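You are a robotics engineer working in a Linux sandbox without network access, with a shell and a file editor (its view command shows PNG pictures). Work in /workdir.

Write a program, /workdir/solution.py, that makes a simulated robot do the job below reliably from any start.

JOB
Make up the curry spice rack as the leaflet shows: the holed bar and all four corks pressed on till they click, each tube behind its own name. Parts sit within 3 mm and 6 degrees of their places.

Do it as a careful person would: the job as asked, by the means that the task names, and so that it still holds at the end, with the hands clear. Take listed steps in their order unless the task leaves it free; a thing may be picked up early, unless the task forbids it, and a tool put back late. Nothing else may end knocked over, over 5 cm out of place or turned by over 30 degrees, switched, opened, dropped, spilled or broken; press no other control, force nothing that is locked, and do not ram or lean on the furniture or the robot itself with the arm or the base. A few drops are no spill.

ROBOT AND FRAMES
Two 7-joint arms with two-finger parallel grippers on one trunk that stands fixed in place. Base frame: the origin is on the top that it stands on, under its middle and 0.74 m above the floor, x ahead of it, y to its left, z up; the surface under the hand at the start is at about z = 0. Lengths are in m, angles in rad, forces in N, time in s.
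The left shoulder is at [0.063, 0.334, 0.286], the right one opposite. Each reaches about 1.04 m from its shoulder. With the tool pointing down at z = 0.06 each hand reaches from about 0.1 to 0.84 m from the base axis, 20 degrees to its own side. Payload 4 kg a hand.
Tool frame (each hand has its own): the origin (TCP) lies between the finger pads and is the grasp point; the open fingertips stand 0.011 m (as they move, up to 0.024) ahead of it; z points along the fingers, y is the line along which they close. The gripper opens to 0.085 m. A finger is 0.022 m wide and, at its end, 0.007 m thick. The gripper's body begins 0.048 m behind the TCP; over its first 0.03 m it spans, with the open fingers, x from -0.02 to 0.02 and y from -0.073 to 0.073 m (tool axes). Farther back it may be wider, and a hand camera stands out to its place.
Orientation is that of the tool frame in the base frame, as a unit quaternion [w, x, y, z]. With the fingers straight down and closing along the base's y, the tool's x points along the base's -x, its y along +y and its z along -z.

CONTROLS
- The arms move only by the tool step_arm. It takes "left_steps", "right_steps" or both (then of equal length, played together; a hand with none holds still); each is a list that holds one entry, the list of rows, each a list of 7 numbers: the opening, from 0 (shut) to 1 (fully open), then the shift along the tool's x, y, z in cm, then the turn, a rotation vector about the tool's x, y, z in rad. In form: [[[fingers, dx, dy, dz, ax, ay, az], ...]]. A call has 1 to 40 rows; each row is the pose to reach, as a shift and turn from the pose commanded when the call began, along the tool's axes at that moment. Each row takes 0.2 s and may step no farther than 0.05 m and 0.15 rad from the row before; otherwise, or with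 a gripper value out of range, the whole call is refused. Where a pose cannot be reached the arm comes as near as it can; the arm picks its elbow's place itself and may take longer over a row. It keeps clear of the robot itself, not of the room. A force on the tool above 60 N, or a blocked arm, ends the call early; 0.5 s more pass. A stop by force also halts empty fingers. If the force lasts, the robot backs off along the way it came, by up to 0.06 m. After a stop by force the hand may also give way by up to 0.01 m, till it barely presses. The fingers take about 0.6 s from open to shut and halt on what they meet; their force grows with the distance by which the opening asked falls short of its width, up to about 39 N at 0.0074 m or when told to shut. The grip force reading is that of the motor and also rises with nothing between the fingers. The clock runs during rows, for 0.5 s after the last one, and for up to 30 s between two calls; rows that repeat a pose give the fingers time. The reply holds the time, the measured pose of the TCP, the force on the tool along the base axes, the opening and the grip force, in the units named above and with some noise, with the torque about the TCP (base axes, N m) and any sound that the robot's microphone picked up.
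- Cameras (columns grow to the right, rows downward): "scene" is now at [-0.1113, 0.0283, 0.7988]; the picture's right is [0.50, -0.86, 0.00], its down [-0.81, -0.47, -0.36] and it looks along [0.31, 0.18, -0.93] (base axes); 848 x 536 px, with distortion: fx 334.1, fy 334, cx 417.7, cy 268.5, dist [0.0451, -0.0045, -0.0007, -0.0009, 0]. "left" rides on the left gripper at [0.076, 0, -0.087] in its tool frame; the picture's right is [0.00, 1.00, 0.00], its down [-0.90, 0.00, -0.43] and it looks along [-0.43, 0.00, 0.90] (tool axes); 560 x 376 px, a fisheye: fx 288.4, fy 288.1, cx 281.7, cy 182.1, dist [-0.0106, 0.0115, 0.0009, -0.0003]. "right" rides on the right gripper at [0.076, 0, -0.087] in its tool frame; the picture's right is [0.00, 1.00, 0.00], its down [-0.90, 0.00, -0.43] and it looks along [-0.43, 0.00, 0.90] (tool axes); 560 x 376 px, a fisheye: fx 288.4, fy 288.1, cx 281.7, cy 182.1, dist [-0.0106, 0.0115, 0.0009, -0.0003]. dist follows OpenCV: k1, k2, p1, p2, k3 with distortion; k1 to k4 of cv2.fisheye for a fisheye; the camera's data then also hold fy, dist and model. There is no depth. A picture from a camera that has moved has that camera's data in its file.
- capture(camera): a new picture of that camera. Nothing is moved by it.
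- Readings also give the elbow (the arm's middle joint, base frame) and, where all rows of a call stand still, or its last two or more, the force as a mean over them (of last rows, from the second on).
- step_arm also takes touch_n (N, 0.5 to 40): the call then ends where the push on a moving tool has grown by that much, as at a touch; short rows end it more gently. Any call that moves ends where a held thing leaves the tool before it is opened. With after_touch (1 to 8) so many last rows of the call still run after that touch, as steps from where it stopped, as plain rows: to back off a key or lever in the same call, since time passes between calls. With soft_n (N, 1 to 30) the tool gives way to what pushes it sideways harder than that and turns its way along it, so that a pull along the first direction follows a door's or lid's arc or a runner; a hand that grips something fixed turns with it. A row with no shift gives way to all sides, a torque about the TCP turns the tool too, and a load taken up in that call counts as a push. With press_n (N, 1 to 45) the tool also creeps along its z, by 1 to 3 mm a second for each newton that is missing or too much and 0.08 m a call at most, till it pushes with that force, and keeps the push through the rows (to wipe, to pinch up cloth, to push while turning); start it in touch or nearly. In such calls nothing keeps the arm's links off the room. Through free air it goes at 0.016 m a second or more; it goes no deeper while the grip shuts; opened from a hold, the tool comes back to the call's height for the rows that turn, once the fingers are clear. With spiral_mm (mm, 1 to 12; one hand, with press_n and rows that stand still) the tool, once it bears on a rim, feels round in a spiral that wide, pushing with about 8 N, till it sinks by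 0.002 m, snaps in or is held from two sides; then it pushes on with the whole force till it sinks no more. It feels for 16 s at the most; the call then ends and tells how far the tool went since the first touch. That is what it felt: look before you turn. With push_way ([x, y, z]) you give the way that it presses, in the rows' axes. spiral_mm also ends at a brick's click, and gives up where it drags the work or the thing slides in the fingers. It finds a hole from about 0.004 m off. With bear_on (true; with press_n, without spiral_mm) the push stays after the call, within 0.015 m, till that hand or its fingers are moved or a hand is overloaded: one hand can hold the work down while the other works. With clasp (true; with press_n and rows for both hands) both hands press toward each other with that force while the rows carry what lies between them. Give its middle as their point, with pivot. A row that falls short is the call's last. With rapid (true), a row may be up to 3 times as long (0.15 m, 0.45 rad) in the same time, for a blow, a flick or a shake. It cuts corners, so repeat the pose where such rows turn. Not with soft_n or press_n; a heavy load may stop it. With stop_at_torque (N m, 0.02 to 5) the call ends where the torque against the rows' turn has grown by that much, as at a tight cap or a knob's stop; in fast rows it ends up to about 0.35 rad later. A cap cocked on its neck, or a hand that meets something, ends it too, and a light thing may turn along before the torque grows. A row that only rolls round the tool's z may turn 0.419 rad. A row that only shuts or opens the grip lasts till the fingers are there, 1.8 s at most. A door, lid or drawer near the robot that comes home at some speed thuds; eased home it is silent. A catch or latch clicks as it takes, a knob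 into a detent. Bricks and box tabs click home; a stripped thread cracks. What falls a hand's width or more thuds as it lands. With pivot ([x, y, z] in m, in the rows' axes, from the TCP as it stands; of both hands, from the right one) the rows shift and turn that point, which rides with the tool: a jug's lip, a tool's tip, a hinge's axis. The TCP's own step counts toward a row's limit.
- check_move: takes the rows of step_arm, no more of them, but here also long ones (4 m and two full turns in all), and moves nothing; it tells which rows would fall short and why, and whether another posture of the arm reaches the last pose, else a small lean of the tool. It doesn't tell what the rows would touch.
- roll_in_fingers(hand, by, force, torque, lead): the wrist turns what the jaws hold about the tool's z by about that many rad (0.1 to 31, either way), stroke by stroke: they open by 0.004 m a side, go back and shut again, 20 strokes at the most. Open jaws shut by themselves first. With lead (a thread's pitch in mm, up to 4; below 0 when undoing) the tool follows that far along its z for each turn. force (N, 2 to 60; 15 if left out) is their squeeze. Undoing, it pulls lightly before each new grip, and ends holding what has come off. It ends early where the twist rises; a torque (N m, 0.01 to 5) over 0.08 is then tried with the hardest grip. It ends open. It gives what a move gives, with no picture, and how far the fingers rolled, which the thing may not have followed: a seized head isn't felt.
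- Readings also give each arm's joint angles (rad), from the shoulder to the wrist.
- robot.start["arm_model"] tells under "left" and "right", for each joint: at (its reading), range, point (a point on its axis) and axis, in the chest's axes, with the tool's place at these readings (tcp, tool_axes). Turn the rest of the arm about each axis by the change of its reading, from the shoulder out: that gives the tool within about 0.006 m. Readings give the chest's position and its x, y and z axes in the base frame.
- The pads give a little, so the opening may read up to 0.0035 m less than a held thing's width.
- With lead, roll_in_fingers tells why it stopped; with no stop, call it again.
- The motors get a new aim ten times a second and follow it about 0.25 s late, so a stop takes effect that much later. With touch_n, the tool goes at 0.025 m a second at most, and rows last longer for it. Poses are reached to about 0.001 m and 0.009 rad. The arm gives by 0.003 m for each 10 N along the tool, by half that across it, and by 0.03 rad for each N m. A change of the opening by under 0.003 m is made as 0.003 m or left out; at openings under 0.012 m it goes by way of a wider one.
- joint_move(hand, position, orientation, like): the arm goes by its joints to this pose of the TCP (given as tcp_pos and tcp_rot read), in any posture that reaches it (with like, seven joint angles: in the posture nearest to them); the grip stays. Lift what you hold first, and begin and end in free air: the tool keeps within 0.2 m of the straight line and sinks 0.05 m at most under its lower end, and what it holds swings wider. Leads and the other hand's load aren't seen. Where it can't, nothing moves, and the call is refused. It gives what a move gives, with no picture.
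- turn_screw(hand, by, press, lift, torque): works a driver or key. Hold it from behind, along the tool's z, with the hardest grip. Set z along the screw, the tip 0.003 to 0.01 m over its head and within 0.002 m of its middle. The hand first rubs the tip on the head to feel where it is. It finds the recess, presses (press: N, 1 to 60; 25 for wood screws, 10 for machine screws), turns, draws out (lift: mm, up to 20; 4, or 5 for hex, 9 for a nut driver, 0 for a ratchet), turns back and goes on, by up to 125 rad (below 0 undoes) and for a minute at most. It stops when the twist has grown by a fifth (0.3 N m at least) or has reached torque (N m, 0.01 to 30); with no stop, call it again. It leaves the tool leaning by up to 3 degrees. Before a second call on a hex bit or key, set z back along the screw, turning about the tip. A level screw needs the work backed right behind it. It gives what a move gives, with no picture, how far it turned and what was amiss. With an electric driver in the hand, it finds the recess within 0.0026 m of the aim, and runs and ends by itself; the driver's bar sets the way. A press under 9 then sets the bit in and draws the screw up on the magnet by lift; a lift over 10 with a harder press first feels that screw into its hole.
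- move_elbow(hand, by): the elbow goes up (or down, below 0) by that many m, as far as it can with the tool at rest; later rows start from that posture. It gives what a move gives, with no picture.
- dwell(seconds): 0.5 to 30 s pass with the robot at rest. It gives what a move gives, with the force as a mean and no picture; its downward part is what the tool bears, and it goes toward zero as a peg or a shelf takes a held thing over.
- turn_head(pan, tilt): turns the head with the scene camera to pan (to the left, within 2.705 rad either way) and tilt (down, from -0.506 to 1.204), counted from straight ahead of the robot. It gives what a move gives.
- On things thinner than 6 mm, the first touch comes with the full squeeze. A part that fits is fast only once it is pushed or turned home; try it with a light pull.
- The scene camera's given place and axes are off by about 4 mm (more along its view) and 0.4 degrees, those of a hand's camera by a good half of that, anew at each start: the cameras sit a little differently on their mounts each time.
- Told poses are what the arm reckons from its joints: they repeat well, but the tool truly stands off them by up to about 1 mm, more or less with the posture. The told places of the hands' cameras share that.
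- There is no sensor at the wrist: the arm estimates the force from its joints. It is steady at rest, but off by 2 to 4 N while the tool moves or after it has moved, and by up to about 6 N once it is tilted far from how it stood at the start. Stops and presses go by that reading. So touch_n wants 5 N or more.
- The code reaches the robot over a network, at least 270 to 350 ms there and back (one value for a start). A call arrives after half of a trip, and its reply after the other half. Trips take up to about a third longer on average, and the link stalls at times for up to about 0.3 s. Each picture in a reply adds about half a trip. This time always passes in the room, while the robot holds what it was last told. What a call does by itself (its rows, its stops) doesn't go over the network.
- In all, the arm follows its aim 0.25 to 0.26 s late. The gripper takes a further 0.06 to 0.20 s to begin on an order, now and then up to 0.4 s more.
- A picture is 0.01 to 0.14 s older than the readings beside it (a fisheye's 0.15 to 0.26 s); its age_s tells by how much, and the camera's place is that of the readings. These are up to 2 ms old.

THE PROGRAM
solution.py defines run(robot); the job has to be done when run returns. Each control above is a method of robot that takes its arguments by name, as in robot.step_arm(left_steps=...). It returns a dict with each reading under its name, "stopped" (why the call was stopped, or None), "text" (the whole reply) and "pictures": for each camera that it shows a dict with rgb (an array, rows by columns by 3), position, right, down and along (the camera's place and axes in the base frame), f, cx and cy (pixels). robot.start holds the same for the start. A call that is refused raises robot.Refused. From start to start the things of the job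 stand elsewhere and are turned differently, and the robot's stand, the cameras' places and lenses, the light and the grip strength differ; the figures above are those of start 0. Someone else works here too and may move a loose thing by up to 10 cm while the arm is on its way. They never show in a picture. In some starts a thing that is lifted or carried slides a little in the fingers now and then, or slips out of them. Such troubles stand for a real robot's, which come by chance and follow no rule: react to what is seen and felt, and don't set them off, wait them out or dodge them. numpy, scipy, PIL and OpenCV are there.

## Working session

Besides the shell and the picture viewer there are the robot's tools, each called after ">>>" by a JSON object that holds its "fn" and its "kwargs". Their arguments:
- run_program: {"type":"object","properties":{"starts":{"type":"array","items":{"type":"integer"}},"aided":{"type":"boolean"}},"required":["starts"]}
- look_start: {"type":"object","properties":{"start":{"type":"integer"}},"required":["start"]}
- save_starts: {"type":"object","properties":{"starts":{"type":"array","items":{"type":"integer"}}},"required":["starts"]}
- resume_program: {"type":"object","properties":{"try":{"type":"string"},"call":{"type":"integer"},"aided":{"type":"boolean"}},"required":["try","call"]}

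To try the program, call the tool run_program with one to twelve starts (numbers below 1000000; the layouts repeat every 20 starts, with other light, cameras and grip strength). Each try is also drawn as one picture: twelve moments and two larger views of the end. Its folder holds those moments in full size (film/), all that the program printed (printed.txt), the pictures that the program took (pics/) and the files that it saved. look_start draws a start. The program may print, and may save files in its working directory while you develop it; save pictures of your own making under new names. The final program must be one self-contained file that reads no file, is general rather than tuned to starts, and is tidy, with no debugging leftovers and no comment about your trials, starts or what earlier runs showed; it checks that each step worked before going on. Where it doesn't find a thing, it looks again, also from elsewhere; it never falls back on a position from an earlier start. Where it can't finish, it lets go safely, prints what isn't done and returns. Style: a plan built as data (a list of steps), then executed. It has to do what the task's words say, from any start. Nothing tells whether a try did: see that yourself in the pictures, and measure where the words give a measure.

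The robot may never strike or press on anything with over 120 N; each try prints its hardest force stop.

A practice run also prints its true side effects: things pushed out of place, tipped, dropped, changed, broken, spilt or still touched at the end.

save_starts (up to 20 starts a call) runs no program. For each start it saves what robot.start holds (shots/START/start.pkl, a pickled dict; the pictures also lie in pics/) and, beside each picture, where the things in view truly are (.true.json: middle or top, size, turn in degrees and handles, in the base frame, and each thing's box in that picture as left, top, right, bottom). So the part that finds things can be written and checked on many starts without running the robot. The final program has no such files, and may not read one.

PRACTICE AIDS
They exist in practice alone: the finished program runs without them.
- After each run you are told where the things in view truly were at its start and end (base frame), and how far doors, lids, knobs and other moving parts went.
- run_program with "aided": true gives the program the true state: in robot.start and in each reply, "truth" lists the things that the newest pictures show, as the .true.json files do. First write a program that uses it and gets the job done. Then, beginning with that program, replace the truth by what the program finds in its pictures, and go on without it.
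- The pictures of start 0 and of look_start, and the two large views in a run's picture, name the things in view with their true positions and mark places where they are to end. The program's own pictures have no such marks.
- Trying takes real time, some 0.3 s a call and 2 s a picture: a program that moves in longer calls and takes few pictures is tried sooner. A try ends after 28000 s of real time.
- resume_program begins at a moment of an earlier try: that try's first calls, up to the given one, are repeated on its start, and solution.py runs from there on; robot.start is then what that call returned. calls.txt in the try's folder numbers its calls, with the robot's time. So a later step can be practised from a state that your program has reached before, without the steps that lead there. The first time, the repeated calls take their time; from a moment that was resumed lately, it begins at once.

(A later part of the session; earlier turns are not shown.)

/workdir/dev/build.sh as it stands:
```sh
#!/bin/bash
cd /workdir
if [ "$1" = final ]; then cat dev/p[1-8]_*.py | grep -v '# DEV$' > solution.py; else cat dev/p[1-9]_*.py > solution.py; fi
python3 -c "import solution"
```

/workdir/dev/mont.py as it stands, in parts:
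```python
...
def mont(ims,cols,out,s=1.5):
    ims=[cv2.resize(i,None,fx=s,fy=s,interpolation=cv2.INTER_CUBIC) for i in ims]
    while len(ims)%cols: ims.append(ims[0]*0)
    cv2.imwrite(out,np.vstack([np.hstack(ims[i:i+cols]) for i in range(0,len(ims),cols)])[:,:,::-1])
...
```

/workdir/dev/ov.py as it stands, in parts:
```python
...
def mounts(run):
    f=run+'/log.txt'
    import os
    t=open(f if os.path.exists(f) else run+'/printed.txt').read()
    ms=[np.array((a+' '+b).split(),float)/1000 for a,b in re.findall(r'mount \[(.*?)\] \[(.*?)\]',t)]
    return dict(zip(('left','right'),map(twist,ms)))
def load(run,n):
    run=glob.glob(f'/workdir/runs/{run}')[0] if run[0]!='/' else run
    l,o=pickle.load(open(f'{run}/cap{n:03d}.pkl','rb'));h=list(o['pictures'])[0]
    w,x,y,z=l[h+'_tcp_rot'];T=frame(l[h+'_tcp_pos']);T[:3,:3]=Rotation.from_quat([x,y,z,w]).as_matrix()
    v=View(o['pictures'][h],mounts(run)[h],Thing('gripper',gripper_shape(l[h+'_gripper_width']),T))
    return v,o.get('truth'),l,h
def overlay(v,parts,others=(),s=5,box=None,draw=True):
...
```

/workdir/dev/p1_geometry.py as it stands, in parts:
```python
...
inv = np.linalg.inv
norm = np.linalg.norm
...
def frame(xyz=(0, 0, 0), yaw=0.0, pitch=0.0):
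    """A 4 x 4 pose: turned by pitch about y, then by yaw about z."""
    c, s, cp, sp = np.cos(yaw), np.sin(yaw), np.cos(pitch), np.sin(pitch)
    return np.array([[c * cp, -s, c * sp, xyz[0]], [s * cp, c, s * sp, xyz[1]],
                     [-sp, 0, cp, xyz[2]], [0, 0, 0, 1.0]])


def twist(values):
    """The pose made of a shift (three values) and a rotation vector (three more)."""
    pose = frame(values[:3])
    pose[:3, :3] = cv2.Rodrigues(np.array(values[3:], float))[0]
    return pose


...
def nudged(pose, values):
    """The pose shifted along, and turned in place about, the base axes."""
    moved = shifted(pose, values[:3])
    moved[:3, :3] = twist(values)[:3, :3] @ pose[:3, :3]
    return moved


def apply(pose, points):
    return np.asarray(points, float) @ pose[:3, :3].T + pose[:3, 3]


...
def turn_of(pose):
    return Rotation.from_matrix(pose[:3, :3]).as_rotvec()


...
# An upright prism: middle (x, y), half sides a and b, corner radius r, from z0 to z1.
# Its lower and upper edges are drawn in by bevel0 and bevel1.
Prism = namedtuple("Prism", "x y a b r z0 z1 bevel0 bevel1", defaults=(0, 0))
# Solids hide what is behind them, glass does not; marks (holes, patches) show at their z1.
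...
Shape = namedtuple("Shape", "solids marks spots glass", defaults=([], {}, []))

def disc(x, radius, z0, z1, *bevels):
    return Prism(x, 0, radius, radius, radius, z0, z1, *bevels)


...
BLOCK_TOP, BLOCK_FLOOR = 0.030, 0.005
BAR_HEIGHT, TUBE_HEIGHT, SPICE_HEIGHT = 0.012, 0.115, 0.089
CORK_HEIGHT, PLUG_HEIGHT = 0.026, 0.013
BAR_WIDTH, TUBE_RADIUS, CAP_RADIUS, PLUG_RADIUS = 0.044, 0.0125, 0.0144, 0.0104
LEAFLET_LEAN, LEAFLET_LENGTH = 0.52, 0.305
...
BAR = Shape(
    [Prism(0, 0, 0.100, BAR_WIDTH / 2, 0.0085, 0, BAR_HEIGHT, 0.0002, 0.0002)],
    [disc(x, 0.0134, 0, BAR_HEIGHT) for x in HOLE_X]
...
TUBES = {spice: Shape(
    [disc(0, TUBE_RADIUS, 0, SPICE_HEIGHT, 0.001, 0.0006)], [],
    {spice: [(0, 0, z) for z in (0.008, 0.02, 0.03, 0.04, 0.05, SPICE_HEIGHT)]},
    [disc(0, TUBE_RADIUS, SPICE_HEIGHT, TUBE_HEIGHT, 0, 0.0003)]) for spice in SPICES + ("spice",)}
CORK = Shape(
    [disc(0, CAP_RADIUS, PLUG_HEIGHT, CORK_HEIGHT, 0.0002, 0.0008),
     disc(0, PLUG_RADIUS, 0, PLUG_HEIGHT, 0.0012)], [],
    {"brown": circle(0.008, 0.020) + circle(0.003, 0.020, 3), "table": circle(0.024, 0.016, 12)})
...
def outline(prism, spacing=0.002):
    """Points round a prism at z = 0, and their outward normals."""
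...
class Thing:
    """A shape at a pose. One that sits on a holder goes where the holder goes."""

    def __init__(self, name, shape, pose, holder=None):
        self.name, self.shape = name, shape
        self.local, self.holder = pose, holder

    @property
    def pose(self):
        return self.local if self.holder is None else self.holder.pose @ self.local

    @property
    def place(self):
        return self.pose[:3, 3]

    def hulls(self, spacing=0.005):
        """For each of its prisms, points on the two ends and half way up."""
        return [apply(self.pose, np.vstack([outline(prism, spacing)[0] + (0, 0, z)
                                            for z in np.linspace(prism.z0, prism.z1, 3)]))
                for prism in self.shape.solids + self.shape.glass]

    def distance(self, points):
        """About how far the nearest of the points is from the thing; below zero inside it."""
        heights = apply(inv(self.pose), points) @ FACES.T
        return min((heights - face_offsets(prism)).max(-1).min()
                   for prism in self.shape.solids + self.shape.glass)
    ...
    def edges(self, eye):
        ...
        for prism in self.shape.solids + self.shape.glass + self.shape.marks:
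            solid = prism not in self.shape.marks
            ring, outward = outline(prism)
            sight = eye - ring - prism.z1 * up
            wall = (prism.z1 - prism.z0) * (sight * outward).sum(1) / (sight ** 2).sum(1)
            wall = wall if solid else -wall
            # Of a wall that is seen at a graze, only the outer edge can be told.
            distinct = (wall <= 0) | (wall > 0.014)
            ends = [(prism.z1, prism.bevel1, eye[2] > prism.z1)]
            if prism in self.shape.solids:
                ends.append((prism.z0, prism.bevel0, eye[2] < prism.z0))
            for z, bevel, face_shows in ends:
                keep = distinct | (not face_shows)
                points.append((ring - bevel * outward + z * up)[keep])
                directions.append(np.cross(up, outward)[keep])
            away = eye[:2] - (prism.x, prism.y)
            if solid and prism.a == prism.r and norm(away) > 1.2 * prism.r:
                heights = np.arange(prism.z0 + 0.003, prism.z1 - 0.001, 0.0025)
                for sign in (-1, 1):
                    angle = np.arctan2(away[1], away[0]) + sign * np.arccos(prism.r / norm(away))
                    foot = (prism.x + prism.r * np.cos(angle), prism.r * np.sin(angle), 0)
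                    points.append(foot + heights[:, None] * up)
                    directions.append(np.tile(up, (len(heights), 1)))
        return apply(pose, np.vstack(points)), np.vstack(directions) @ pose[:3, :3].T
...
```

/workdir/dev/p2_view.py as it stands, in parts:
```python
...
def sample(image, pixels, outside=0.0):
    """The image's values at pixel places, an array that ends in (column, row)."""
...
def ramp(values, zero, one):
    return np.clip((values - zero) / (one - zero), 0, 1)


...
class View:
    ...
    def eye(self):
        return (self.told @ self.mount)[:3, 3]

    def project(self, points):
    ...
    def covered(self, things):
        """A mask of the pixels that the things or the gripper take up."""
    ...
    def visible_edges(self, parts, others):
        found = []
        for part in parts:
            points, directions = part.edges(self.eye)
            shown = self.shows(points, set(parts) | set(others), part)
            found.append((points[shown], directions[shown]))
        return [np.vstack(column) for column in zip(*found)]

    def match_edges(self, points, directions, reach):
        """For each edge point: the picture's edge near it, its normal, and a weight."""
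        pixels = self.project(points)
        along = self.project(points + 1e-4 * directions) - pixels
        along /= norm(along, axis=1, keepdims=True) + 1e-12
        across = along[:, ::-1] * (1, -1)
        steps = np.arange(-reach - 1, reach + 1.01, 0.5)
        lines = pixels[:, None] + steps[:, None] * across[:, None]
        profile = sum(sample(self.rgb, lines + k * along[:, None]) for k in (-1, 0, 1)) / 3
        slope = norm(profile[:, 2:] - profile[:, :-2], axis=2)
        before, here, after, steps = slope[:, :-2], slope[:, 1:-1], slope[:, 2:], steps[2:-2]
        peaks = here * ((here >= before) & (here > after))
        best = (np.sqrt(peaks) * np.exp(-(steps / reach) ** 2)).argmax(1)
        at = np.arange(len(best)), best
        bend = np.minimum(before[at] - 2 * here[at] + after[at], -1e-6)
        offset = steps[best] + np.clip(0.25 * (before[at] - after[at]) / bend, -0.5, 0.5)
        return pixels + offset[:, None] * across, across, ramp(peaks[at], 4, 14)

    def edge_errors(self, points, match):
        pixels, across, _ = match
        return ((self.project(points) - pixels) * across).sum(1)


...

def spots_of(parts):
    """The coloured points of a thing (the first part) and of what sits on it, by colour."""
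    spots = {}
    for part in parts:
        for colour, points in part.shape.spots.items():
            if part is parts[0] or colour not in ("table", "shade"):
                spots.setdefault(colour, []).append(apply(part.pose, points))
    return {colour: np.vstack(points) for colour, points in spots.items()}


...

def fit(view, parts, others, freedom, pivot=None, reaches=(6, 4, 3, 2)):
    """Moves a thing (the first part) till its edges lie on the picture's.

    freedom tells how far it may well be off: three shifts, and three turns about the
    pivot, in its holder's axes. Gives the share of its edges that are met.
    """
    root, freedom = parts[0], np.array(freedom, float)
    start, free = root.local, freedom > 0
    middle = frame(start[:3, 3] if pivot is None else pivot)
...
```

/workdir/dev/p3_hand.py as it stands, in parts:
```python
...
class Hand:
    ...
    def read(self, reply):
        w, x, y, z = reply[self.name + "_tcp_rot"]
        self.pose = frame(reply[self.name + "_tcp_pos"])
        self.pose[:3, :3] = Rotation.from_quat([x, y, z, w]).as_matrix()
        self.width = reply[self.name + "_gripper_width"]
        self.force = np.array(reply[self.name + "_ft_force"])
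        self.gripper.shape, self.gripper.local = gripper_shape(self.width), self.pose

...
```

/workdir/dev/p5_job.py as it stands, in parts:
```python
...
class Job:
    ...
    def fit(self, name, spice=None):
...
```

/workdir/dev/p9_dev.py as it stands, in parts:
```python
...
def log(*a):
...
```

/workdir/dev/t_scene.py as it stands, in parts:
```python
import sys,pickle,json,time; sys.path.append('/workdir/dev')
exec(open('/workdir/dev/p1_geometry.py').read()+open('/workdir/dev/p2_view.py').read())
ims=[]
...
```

View /tmp/m.png

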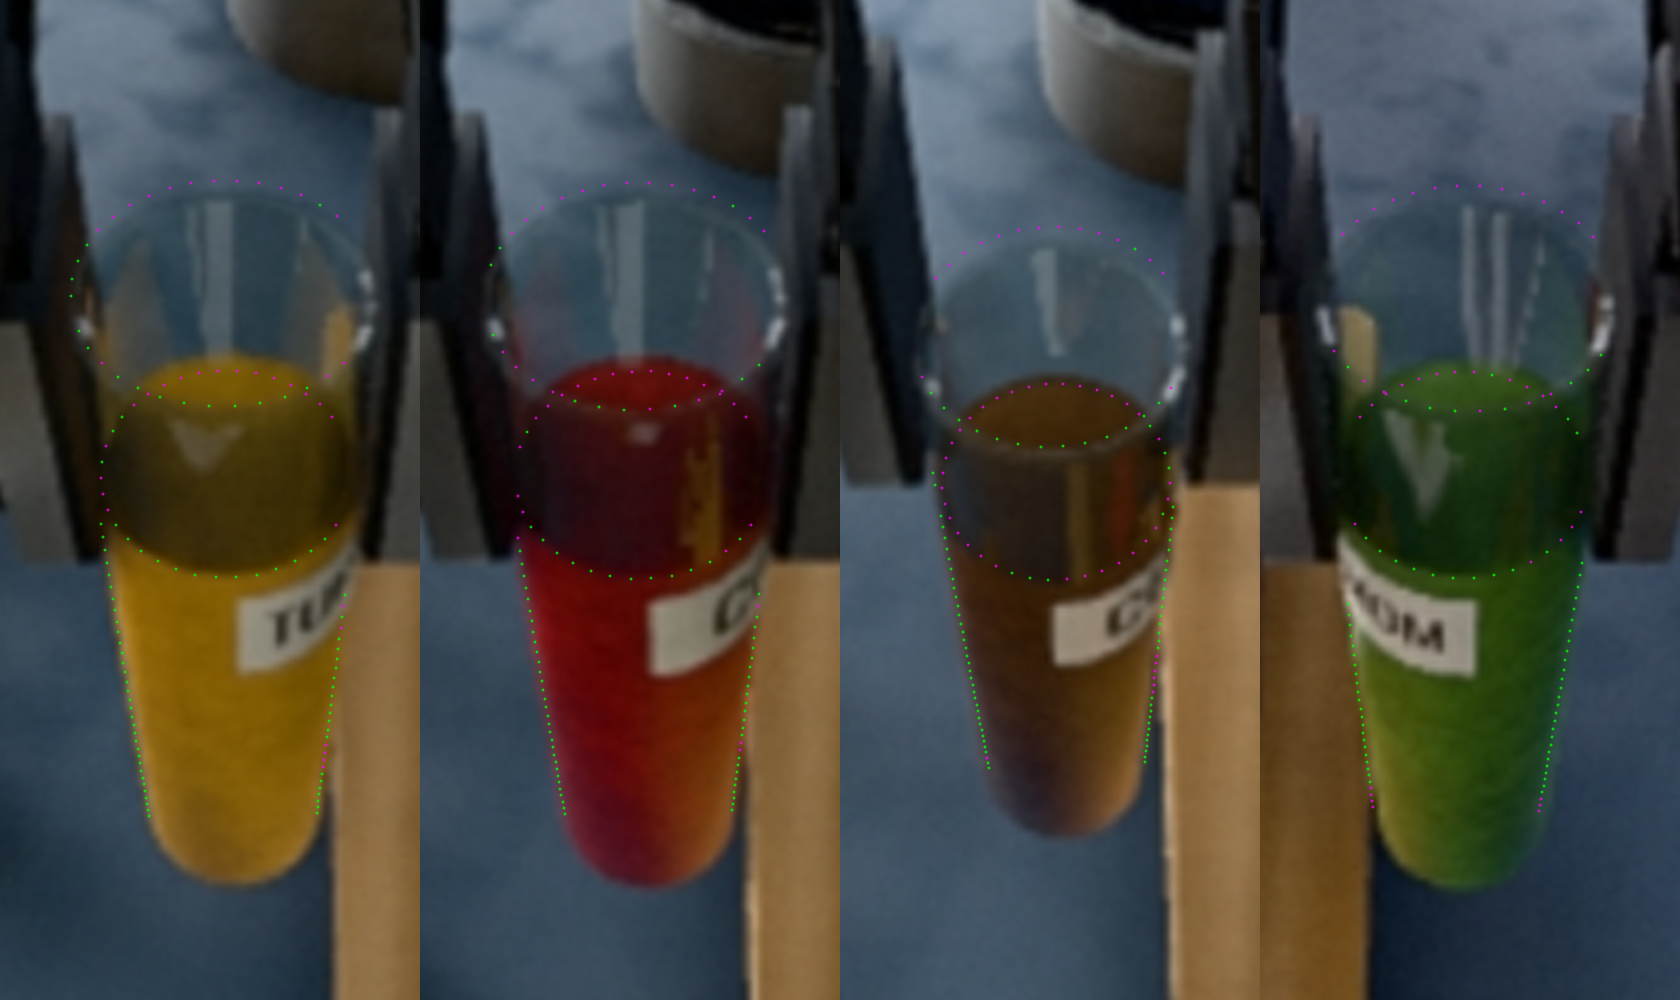

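```bash
cd /workdir && python3 - <<'EOF'
p='dev/p1_geometry.py'
s=open(p).read()
old=s[s.index("            ends = [(prism.z1, prism.bevel1"):s.index("            away = eye[:2]")]
new='''            ends = [(prism.z1 + prism.beyond * (wall[:, None] < 0), prism.fillet1, up)]
            if prism in self.shape.solids:
                ends.append((prism.z0, prism.fillet0, -up))
            for z, fillet, face in ends:
                along = np.cross(up, outward)
                sight = eye - ring - z * up
                face_shows = sight @ face > 0
                contour = (abs(sight[:, 2:]) * outward
                           + abs((sight * outward).sum(1, keepdims=True)) * face)
                normal = np.where((face_shows != (wall > 0))[:, None], contour, outward + face)
                inset = fillet * (outward + face - normal / norm(normal, axis=1, keepdims=True))
                keep = distinct | ~face_shows
                points.append((ring + z * up - inset)[keep])
                directions.append(along[keep])
'''
s=s.replace(old,new)
s=s.replace('''# Its lower and upper edges are drawn in by bevel0 and bevel1.
Prism = namedtuple("Prism", "x y a b r z0 z1 bevel0 bevel1", defaults=(0, 0))''','''# Its lower and upper edges are rounded by fillet0 and fillet1. Where glass bends the light,
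# the far side of the upper edge shows higher by beyond.
Prism = namedtuple("Prism", "x y a b r z0 z1 fillet0 fillet1 beyond", defaults=(0, 0, 0))''')
s=s.replace("def disc(x, radius, z0, z1, *bevels):\n    return Prism(x, 0, radius, radius, radius, z0, z1, *bevels)","def disc(x, radius, z0, z1, *edges):\n    return Prism(x, 0, radius, radius, radius, z0, z1, *edges)")
s=s.replace("SPICE_HEIGHT, 0.001, 0.0006)","SPICE_HEIGHT, 0.001, 0.001, 0.002)").replace("TUBE_HEIGHT, 0, 0.0003)","TUBE_HEIGHT, 0, 0.0005, -0.001)")
s=s.replace("BAR_HEIGHT, 0.0002, 0.0002)","BAR_HEIGHT, 0.0006, 0.0006)").replace("CORK_HEIGHT, 0.0002, 0.0008)","CORK_HEIGHT, 0.0006, 0.0013)")
open(p,'w').write(s)
EOF
dev/build.sh; python3 - <<'EOF'
import sys;sys.path.append('/workdir/dev')
from ov import *
ims=[]
for run,n in [('008_start3',230),('008_start3',238),('008_start5',191),('008_start5',199),('009_start6',146),('009_start23',197),('009_start26',204),('009_start22',157)]:
    v,tr,l,h=load(run,n)
    c=min([t['centre'] for t in tr if 'cork' in t['name']],key=lambda c:norm(np.array(c)-l[h+'_tcp_pos']))
    t=Thing('cork',CORK,frame(np.array(c)-(0,0,.013)))
    print(fit(v,[t],[],(.001,.001,.0005,.01,.01,0)),t.place-c)
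    ims.append(overlay(v,[t],box=(84,100)))
mont(ims,4,'/tmp/m.png',1)
EOF
```

```text
0.7402597402597403 [-0.0007729   0.00027423 -0.01300988]
0.6721311475409836 [-0.00028075 -0.00069419 -0.01293538]
0.8108108108108109 [-0.00036687 -0.00073804 -0.01308758]
0.7142857142857143 [ 0.00007147  0.00041593 -0.01307711]
0.6607142857142857 [-0.00029176 -0.00100474 -0.01283064]
0.6851851851851852 [-0.00042261 -0.00060553 -0.0132248 ]
0.6140350877192983 [-0.00045066 -0.00056896 -0.01289676]
0.8545454545454545 [-0.00042307  0.00006654 -0.01321081]
```

View /tmp/m.png

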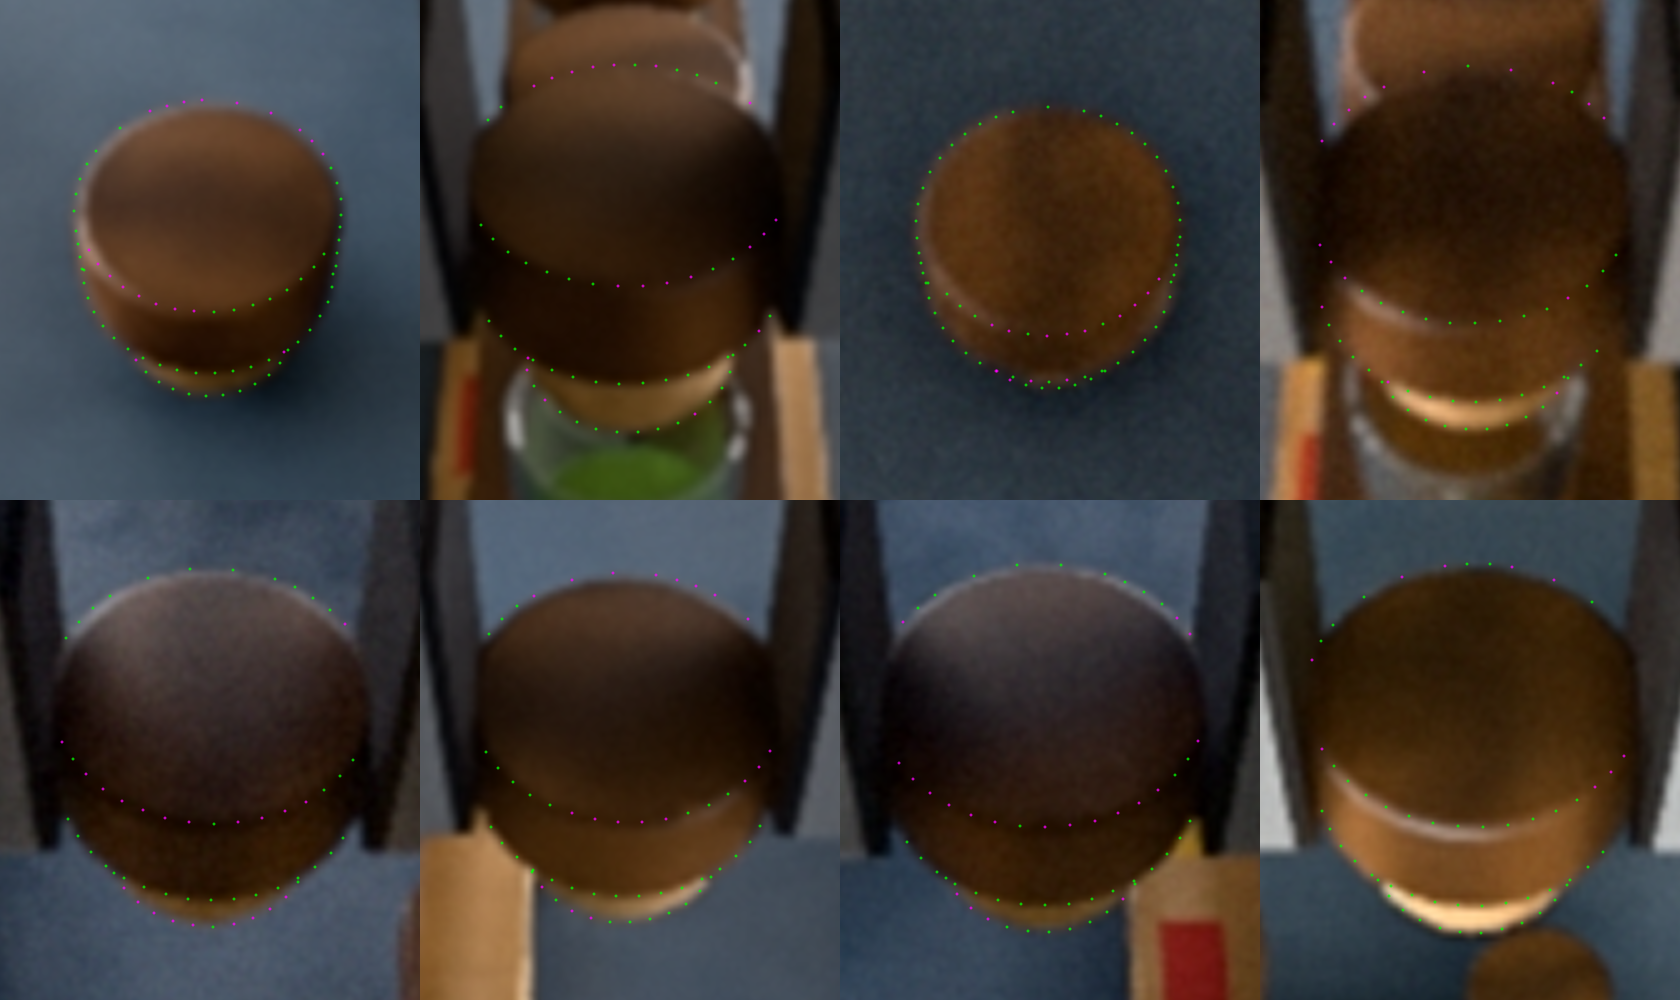

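```bash
cd /workdir && nproc && cat > /tmp/tune.py <<'EOF'
import sys;sys.path.append('/workdir/dev')
from ov import *
data={'cork':[],'tube':[]}
for run in sorted(glob.glob('/workdir/runs/009*')):
    if '22' in run: continue
    for m in re.finditer(r'\[(\d+) \d+s\] held (\w+)',open(run+'/log.txt').read()):
        n,name=int(m[1]),m[2]
        if name=='bar': continue
        v,tr,l,h=load(run,n)
        c=min([t['centre'] for t in tr if name in t['name']],key=lambda c:norm(np.array(c)-l[h+'_tcp_pos']))
        data['cork' if name=='cork' else 'tube'].append((v,np.array(c)))
def ev(kind,shape):
    h=.013 if kind=='cork' else .0575;E=[];D=[]
    for v,c in data[kind]:
        t=Thing('x',shape,frame(c-(0,0,h)))
        fit(v,[t],[],(.001,.001,.0003,.005,.005,0),pivot=c,reaches=(5,3))
        P,Dn=v.visible_edges([t],[]);m=v.match_edges(P,Dn,3);e=v.edge_errors(P,m)
        E.append(np.mean(np.where(m[2]>0,np.minimum(abs(e),1.5),1.5)))
        D.append(v.gripper.pose[:3,:3].T@(apply(t.pose,(0,0,h))-c)*1000)
    return np.mean(E).round(3),np.mean(D,0).round(2)
def cork(p): return Shape([disc(0,p[0],p[1],p[2],p[3],p[4]),disc(0,p[5],0,p[1],p[6])])
def tube(p): return Shape([disc(0,p[0],0,p[1],p[2],p[3],p[4])],[],{},[disc(0,p[0],p[1],p[5],0,p[6],p[7])])
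for kind,f,p in (('cork',cork,[14.4,13,26,.8,2,10.4,1.4]),('tube',tube,[12.5,89,1,1,2,115,.5,-1])):
    p=np.array(p,float);best=ev(kind,f(p/1000));print(kind,len(data[kind]),best)
    for step in (.6,.3,.15):
        for i in range(len(p)):
            for s in (-1,1):
                while True:
                    q=p.copy();q[i]+=s*step;r=ev(kind,f(q/1000))
                    if r[0]<best[0]-.003: p,best=q,r
                    else: break
        print(p,best)
EOF
time python3 /tmp/tune.py; python3 - <<'EOF'
import pickle,glob,numpy as np
for run in sorted(glob.glob('/workdir/runs/00[89]*')):
    hist={}
    for f in sorted(glob.glob(run+'/cap*.pkl')):
        l,o=pickle.load(open(f,'rb'))
        r=[t for t in o['truth'] if 'rack' in t['name']]
        for t in o['truth']:
            if 'tube' in t['name'] and r and t['centre'][2]>.066:
                d=int((t['yaw']-r[0]['yaw']+180)%360-180);h=hist.setdefault(t['name'][:4],[])
                if not h or abs(h[-1][1]-d)>2: h.append((int(f[-7:-4]),d,t['centre'][2]))
    print(run[-10:],{k:v for k,v in hist.items() if max(abs(x[1]) for x in v)>2})
EOF
```

```text
2
cork 25 (np.float64(0.427), array([-0.7 ,  0.16, -0.02]))
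[15.  13.  26.   1.4  2.  10.4  1.4] (np.float64(0.339), array([-1.02,  0.15, -0.02]))
[15.  12.7 26.   1.4  2.  10.4  1.4] (np.float64(0.325), array([-1.12,  0.14, -0.03]))
[14.85 12.55 26.    1.4   2.   10.4   1.4 ] (np.float64(0.293), array([-1.07,  0.15, -0.03]))
tube 43 (np.float64(0.584), array([-0.49, -0.21, -0.09]))
[ 12.5  89.6   1.    1.6   2.  115.    0.5  -1. ] (np.float64(0.478), array([-0.49, -0.19, -0.08]))
[ 12.5  89.9   1.    1.6   2.  115.    0.5  -1. ] (np.float64(0.471), array([-0.42, -0.19, -0.05]))
[ 12.5  89.9   1.    1.6   2.  115.    0.5  -1. ] (np.float64(0.471), array([-0.42, -0.19, -0.05]))
008_start0 {}
008_start1 {'cumi': [(104, 6, 0.218)]}
008_start3 {'turm': [(71, 0, 0.217), (79, 7, 0.07)]}
008_start4 {}
008_start5 {}
008_start6 {}
008_start7 {}
008_start8 {}
008_start9 {}
09_start20 {}
09_start21 {}
09_start22 {}
09_start23 {}
09_start25 {}
09_start26 {}
09_start28 {'cumi': [(105, -6, 0.2)]}
009_start6 {'cumi': [(107, 8, 0.219), (115, 11, 0.07)], 'card': [(127, 9, 0.218)]}
real	0m45.911s
user	0m44.605s
sys	0m0.652s
```

```bash
cd /workdir && python3 - <<'EOF'
p='dev/p1_geometry.py'
s=open(p).read()
s=s.replace("0.012, 0.115, 0.089","0.012, 0.115, 0.090").replace("0.0125, 0.0144, 0.0104","0.0125, 0.0147, 0.0104")
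s=s.replace("SPICE_HEIGHT, 0.001, 0.001, 0.002)","SPICE_HEIGHT, 0.001, 0.0016, 0.002)")
s=s.replace("CORK_HEIGHT, 0.0006, 0.0013)","CORK_HEIGHT, 0.001, 0.002)").replace("PLUG_HEIGHT, 0.0012)","PLUG_HEIGHT, 0.0013)")
s=s.replace('''    """A shape at a pose. One that sits on a holder goes where the holder goes."""
''','''    """A shape at a pose. One that sits on a holder goes where the holder goes.

    A doubtful thing has to be looked at again before it is relied on.
    """
''').replace("        self.local, self.holder = pose, holder\n","        self.local, self.holder = pose, holder\n        self.doubtful = False\n")
s=s.replace('''    def hulls(self, spacing=0.005):''','''    @property
    def middle(self):
        top = max(prism.z1 for prism in self.shape.solids + self.shape.glass)
        return apply(self.pose, (0, 0, top / 2))

    @property
    def stands(self):
        """Whether it sits in a holder, or upright on the table."""
        return self.holder is not None or (self.pose[2, 2] > 0.999 and abs(self.place[2]) < 0.002)

    def hulls(self, spacing=0.005):''')
s=s.replace('''def apply(pose, points):''','''def about(pivot, move):
    """The move, with its turn made about the pivot."""
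    return frame(pivot) @ move @ frame(np.negative(pivot))


def apply(pose, points):''')
open(p,'w').write(s)

p='dev/p2_view.py'
s=open(p).read()
a=s.index("    def match_edges(self"); b=s.index("def spots_of(")
s=s[:a].rstrip()+'''


class EdgeMatch:
    """Pairs the edges of a thing (the first part) with the picture's, within reach pixels."""

    def __init__(self, view, parts, others, reach):
        self.view, self.root = view, parts[0]
        points, directions = view.visible_edges(parts, others)
        self.points = apply(inv(self.root.pose), points)
        self.slack = 0.8 + 0.0002 * view.lens["f"] / norm(points - view.eye, axis=1)
        pixels = view.project(points)
        along = view.project(points + 1e-4 * directions) - pixels
        along /= norm(along, axis=1, keepdims=True) + 1e-12
        self.across = along[:, ::-1] * (1, -1)
        steps = np.arange(-reach - 1, reach + 1.01, 0.5)
        lines = pixels[:, None] + steps[:, None] * self.across[:, None]
        profile = sum(sample(view.rgb, lines + k * along[:, None]) for k in (-1, 0, 1)) / 3
        slope = norm(profile[:, 2:] - profile[:, :-2], axis=2)
        before, here, after, steps = slope[:, :-2], slope[:, 1:-1], slope[:, 2:], steps[2:-2]
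        peaks = here * ((here >= before) & (here > after))
        best = (np.sqrt(peaks) * np.exp(-(steps / reach) ** 2)).argmax(1)
        at = np.arange(len(best)), best
        bend = np.minimum(before[at] - 2 * here[at] + after[at], -1e-6)
        offset = steps[best] + np.clip(0.25 * (before[at] - after[at]) / bend, -0.5, 0.5)
        self.pixels = pixels + offset[:, None] * self.across
        self.weights = ramp(peaks[at], 4, 14)

    def errors(self):
        pixels = self.view.project(apply(self.root.pose, self.points))
        return ((pixels - self.pixels) * self.across).sum(1)

    def residuals(self, scale):
        """The errors, bent so that their squares add up to a Cauchy loss."""
        errors = self.errors()
        return np.sign(errors) * scale * np.sqrt(self.weights * np.log1p((errors / scale) ** 2))

    def met(self):
        """Which of the edge points lie on an edge of the picture."""
        return (abs(self.errors()) < self.slack) & (self.weights > 0)


'''+s[b:]
a=s.index("def fit(view, parts")
s=s[:a]+'''def fit(views, parts, others, freedom, pivot=None, reaches=(6, 4, 3, 2)):
    """Moves a thing (the first part) till its edges lie on those in the pictures.

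    freedom tells how far it may well be off: three shifts, and three turns about the
    pivot, in its holder's axes. Gives the share of its edges that are met.
    """
    root, freedom = parts[0], np.array(freedom, float)
    start, free = root.local, freedom > 0
    pivot = root.middle if pivot is None else pivot
    state = np.zeros(free.sum())

    def residuals(values):
        move = np.zeros(6)
        move[free] = values * freedom[free]
        root.local = about(pivot, twist(move)) @ start
        return np.concatenate([match.residuals(reach / 4) for match in matches] + [values])

    for reach in reaches:
        matches = [EdgeMatch(view, parts, others, reach) for view in views]
        if sum(len(match.points) for match in matches) < 16:
            return 0.0
        state = least_squares(residuals, state, method="lm", ftol=1e-4, max_nfev=100).x
        residuals(state)
    return np.concatenate([match.met() for match in matches]).mean()


def fit_mount(sightings, parts, others):
    """How a hand camera truly sits, from where its views show one thing; and the worst match."""
    root = parts[0]
    start, state = root.local, np.zeros(9)
    spread = np.array([0.003] * 3 + [0.005] * 3 + [0.02, 0.02, 0.1])

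    def residuals(values):
        *mount, x, y, yaw = values * spread
        root.local = nudged(start, (x, y, 0, 0, 0, yaw))
        for view in sightings:
            view.mount = twist(mount)
        return np.concatenate([match.residuals(scale) for match in matches] + [values])

    matches = []
    for view, pose in sightings.items():
        root.local = pose
        matches.append(EdgeMatch(view, parts, others, 3))
    for scale in (3.0, 1.0, 0.5, 0.5):
        state = least_squares(residuals, state, method="lm", ftol=1e-5).x
        residuals(state)
        matches = [EdgeMatch(view, parts, others, 2) for view in sightings]
    return twist((state * spread)[:6]), min(match.met().mean() for match in matches)


class Cloud:
    """For the cells of a box round a place: how well all views agree that a part is there."""

    def __init__(self, views, part, colour, others, place):
        self.part, self.random = part, np.random.default_rng(0)
        self.middle = apply(inv(part.pose), part.middle)
        self.inside, self.outside = (self.skin(by) - self.middle for by in (-0.002, 0.004))
        half = norm(self.outside, axis=1).max() + 0.09
        self.cell, self.low = half / 60, np.array([place[0] - half, place[1] - half, -0.005])
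        cells = np.indices((120, 120, int(0.17 / self.cell)))
        places = self.low + self.cell * np.moveaxis(cells, 0, -1)
        self.values = np.zeros(places.shape[:3])
        self.values[1:-1, 1:-1, 2:-1] = 1
        for view in views:
            suits = np.maximum(view.colours[colour], 0.7 * (1 - view.colours["table"]))
            suits = np.where(view.covered(others), 0.7 * suits, suits)
            suits[view.covered([])] = 0.7
            self.values *= sample(cv2.blur(suits, (3, 3)), view.project(places), 0.7)

    def skin(self, grown):
        """Points that far outside the part's solids."""
        points = []
        for prism in self.part.shape.solids:
            ring, outward = outline(prism, 0.007)
            count = int((prism.z1 - prism.z0) / 0.025) + 2
            points += [ring + grown * outward + (0, 0, z)
                       for z in np.linspace(prism.z0 - grown, prism.z1 + grown, count)]
        return np.vstack(points)

    def scores(self, places, turns):
        def mean(points):
            spots = np.swapaxes(turns @ points.T, 1, 2) + (places - self.low)[:, None]
            cells = np.clip((spots / self.cell).round(), 0, np.subtract(self.values.shape, 1))
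            return self.values[tuple(np.moveaxis(cells.astype(int), -1, 0))].mean(1)

        return mean(self.inside) - 0.5 * mean(self.outside)

    def guesses(self, count, rest=None):
        """Likely poses of the part, by random climbs: as it may rest on the table, or any."""
        weights = self.values.ravel() ** 4 + 1e-12
        seeds = self.random.choice(len(weights), 160 * count, p=weights / weights.sum())
        places = self.low + self.cell * np.column_stack(np.unravel_index(seeds, self.values.shape))
        turns = np.tile(np.eye(3), (len(places), 1, 1))
        shifts, spins = np.ones(3), np.ones(3)
        if rest is not None:
            lying = Thing("", self.part.shape, rest)
            places[:, 2] = lying.middle[2] - np.vstack(lying.hulls(0.001))[:, 2].min()
            turns, shifts, spins = turns @ rest[:3, :3], np.array([1, 1, 0]), np.array([0, 0, 1])

        def turned(spread):
            vectors = self.random.normal(0, spread, places.shape) * spins
            return Rotation.from_rotvec(vectors).as_matrix() @ turns

        turns = turned(3.0)
        scores = self.scores(places, turns)
        for size, kept in zip(np.geomspace(1, 0.06, 60), np.geomspace(len(places), count, 60)):
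            new_places = places + self.random.normal(0, 4 * self.cell * size, places.shape) * shifts
            new_turns = turned(0.5 * size)
            new_scores = self.scores(new_places, new_turns)
            better = new_scores > scores
            for old, new in ((places, new_places), (turns, new_turns), (scores, new_scores)):
                old[better] = new[better]
            best = np.argsort(-scores)[:round(kept)]
            places, turns, scores = places[best], turns[best], scores[best]
        for score, place, turn in zip(scores, places, turns):
            yield score, twist(np.append(place, turn_of(turn))) @ frame(-self.middle)


'''
open(p,'w').write(s)
EOF
python3 - <<'EOF'
import pickle
for f in ['009_start25/cap042','008_start6/cap041','008_start8/cap043']:
    l,o=pickle.load(open(f'/workdir/runs/{f}.pkl','rb'))
    print({k:v for k,v in l.items() if 'gripper' in k or k in('heard','stopped')})
import glob,numpy as np
W={}
zmin=9
for f in glob.glob('/workdir/runs/009*/cap*.pkl'):
    l,o=pickle.load(open(f,'rb'))
    for h in('left','right'):
        zmin=min(zmin,l[h+'_elbow'][2])
        if l[h+'_gripper_force']>15: W.setdefault(f.split('/')[-2],set()).add(round(l[h+'_gripper_width']*1000))
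print(zmin,W)
EOF
```

```text
{'stopped': 'stopped in row 3 (left hand): the held thing left the tool; the commanded pose is now the measured one', 'left_gripper_width': 0.0, 'left_gripper_force': 33.4, 'right_gripper_width': 0.0851, 'right_gripper_force': 0.0}
{'stopped': 'stopped in row 5 (right hand): the held thing left the tool; the commanded pose is now the measured one', 'left_gripper_width': 0.0852, 'left_gripper_force': 0.1, 'right_gripper_width': 0.0096, 'right_gripper_force': 2.0}
{'stopped': 'stopped in row 13 (right hand): the held thing left the tool; the commanded pose is now the measured one', 'left_gripper_width': 0.0852, 'left_gripper_force': 0.1, 'right_gripper_width': 0.0, 'right_gripper_force': 13.2}
0.417 {'009_start23': {0, 44, 25, 28, 29}, '009_start26': {0, 44, 25, 28, 29}, '009_start28': {0, 25, 44}, '009_start21': {0, 25, 44}, '009_start20': {0, 25, 44}, '009_start6': {0, 44, 24, 25, 28, 29}, '009_start22': {0, 44, 25, 28, 29}, '009_start25': {0, 25, 44}}
```

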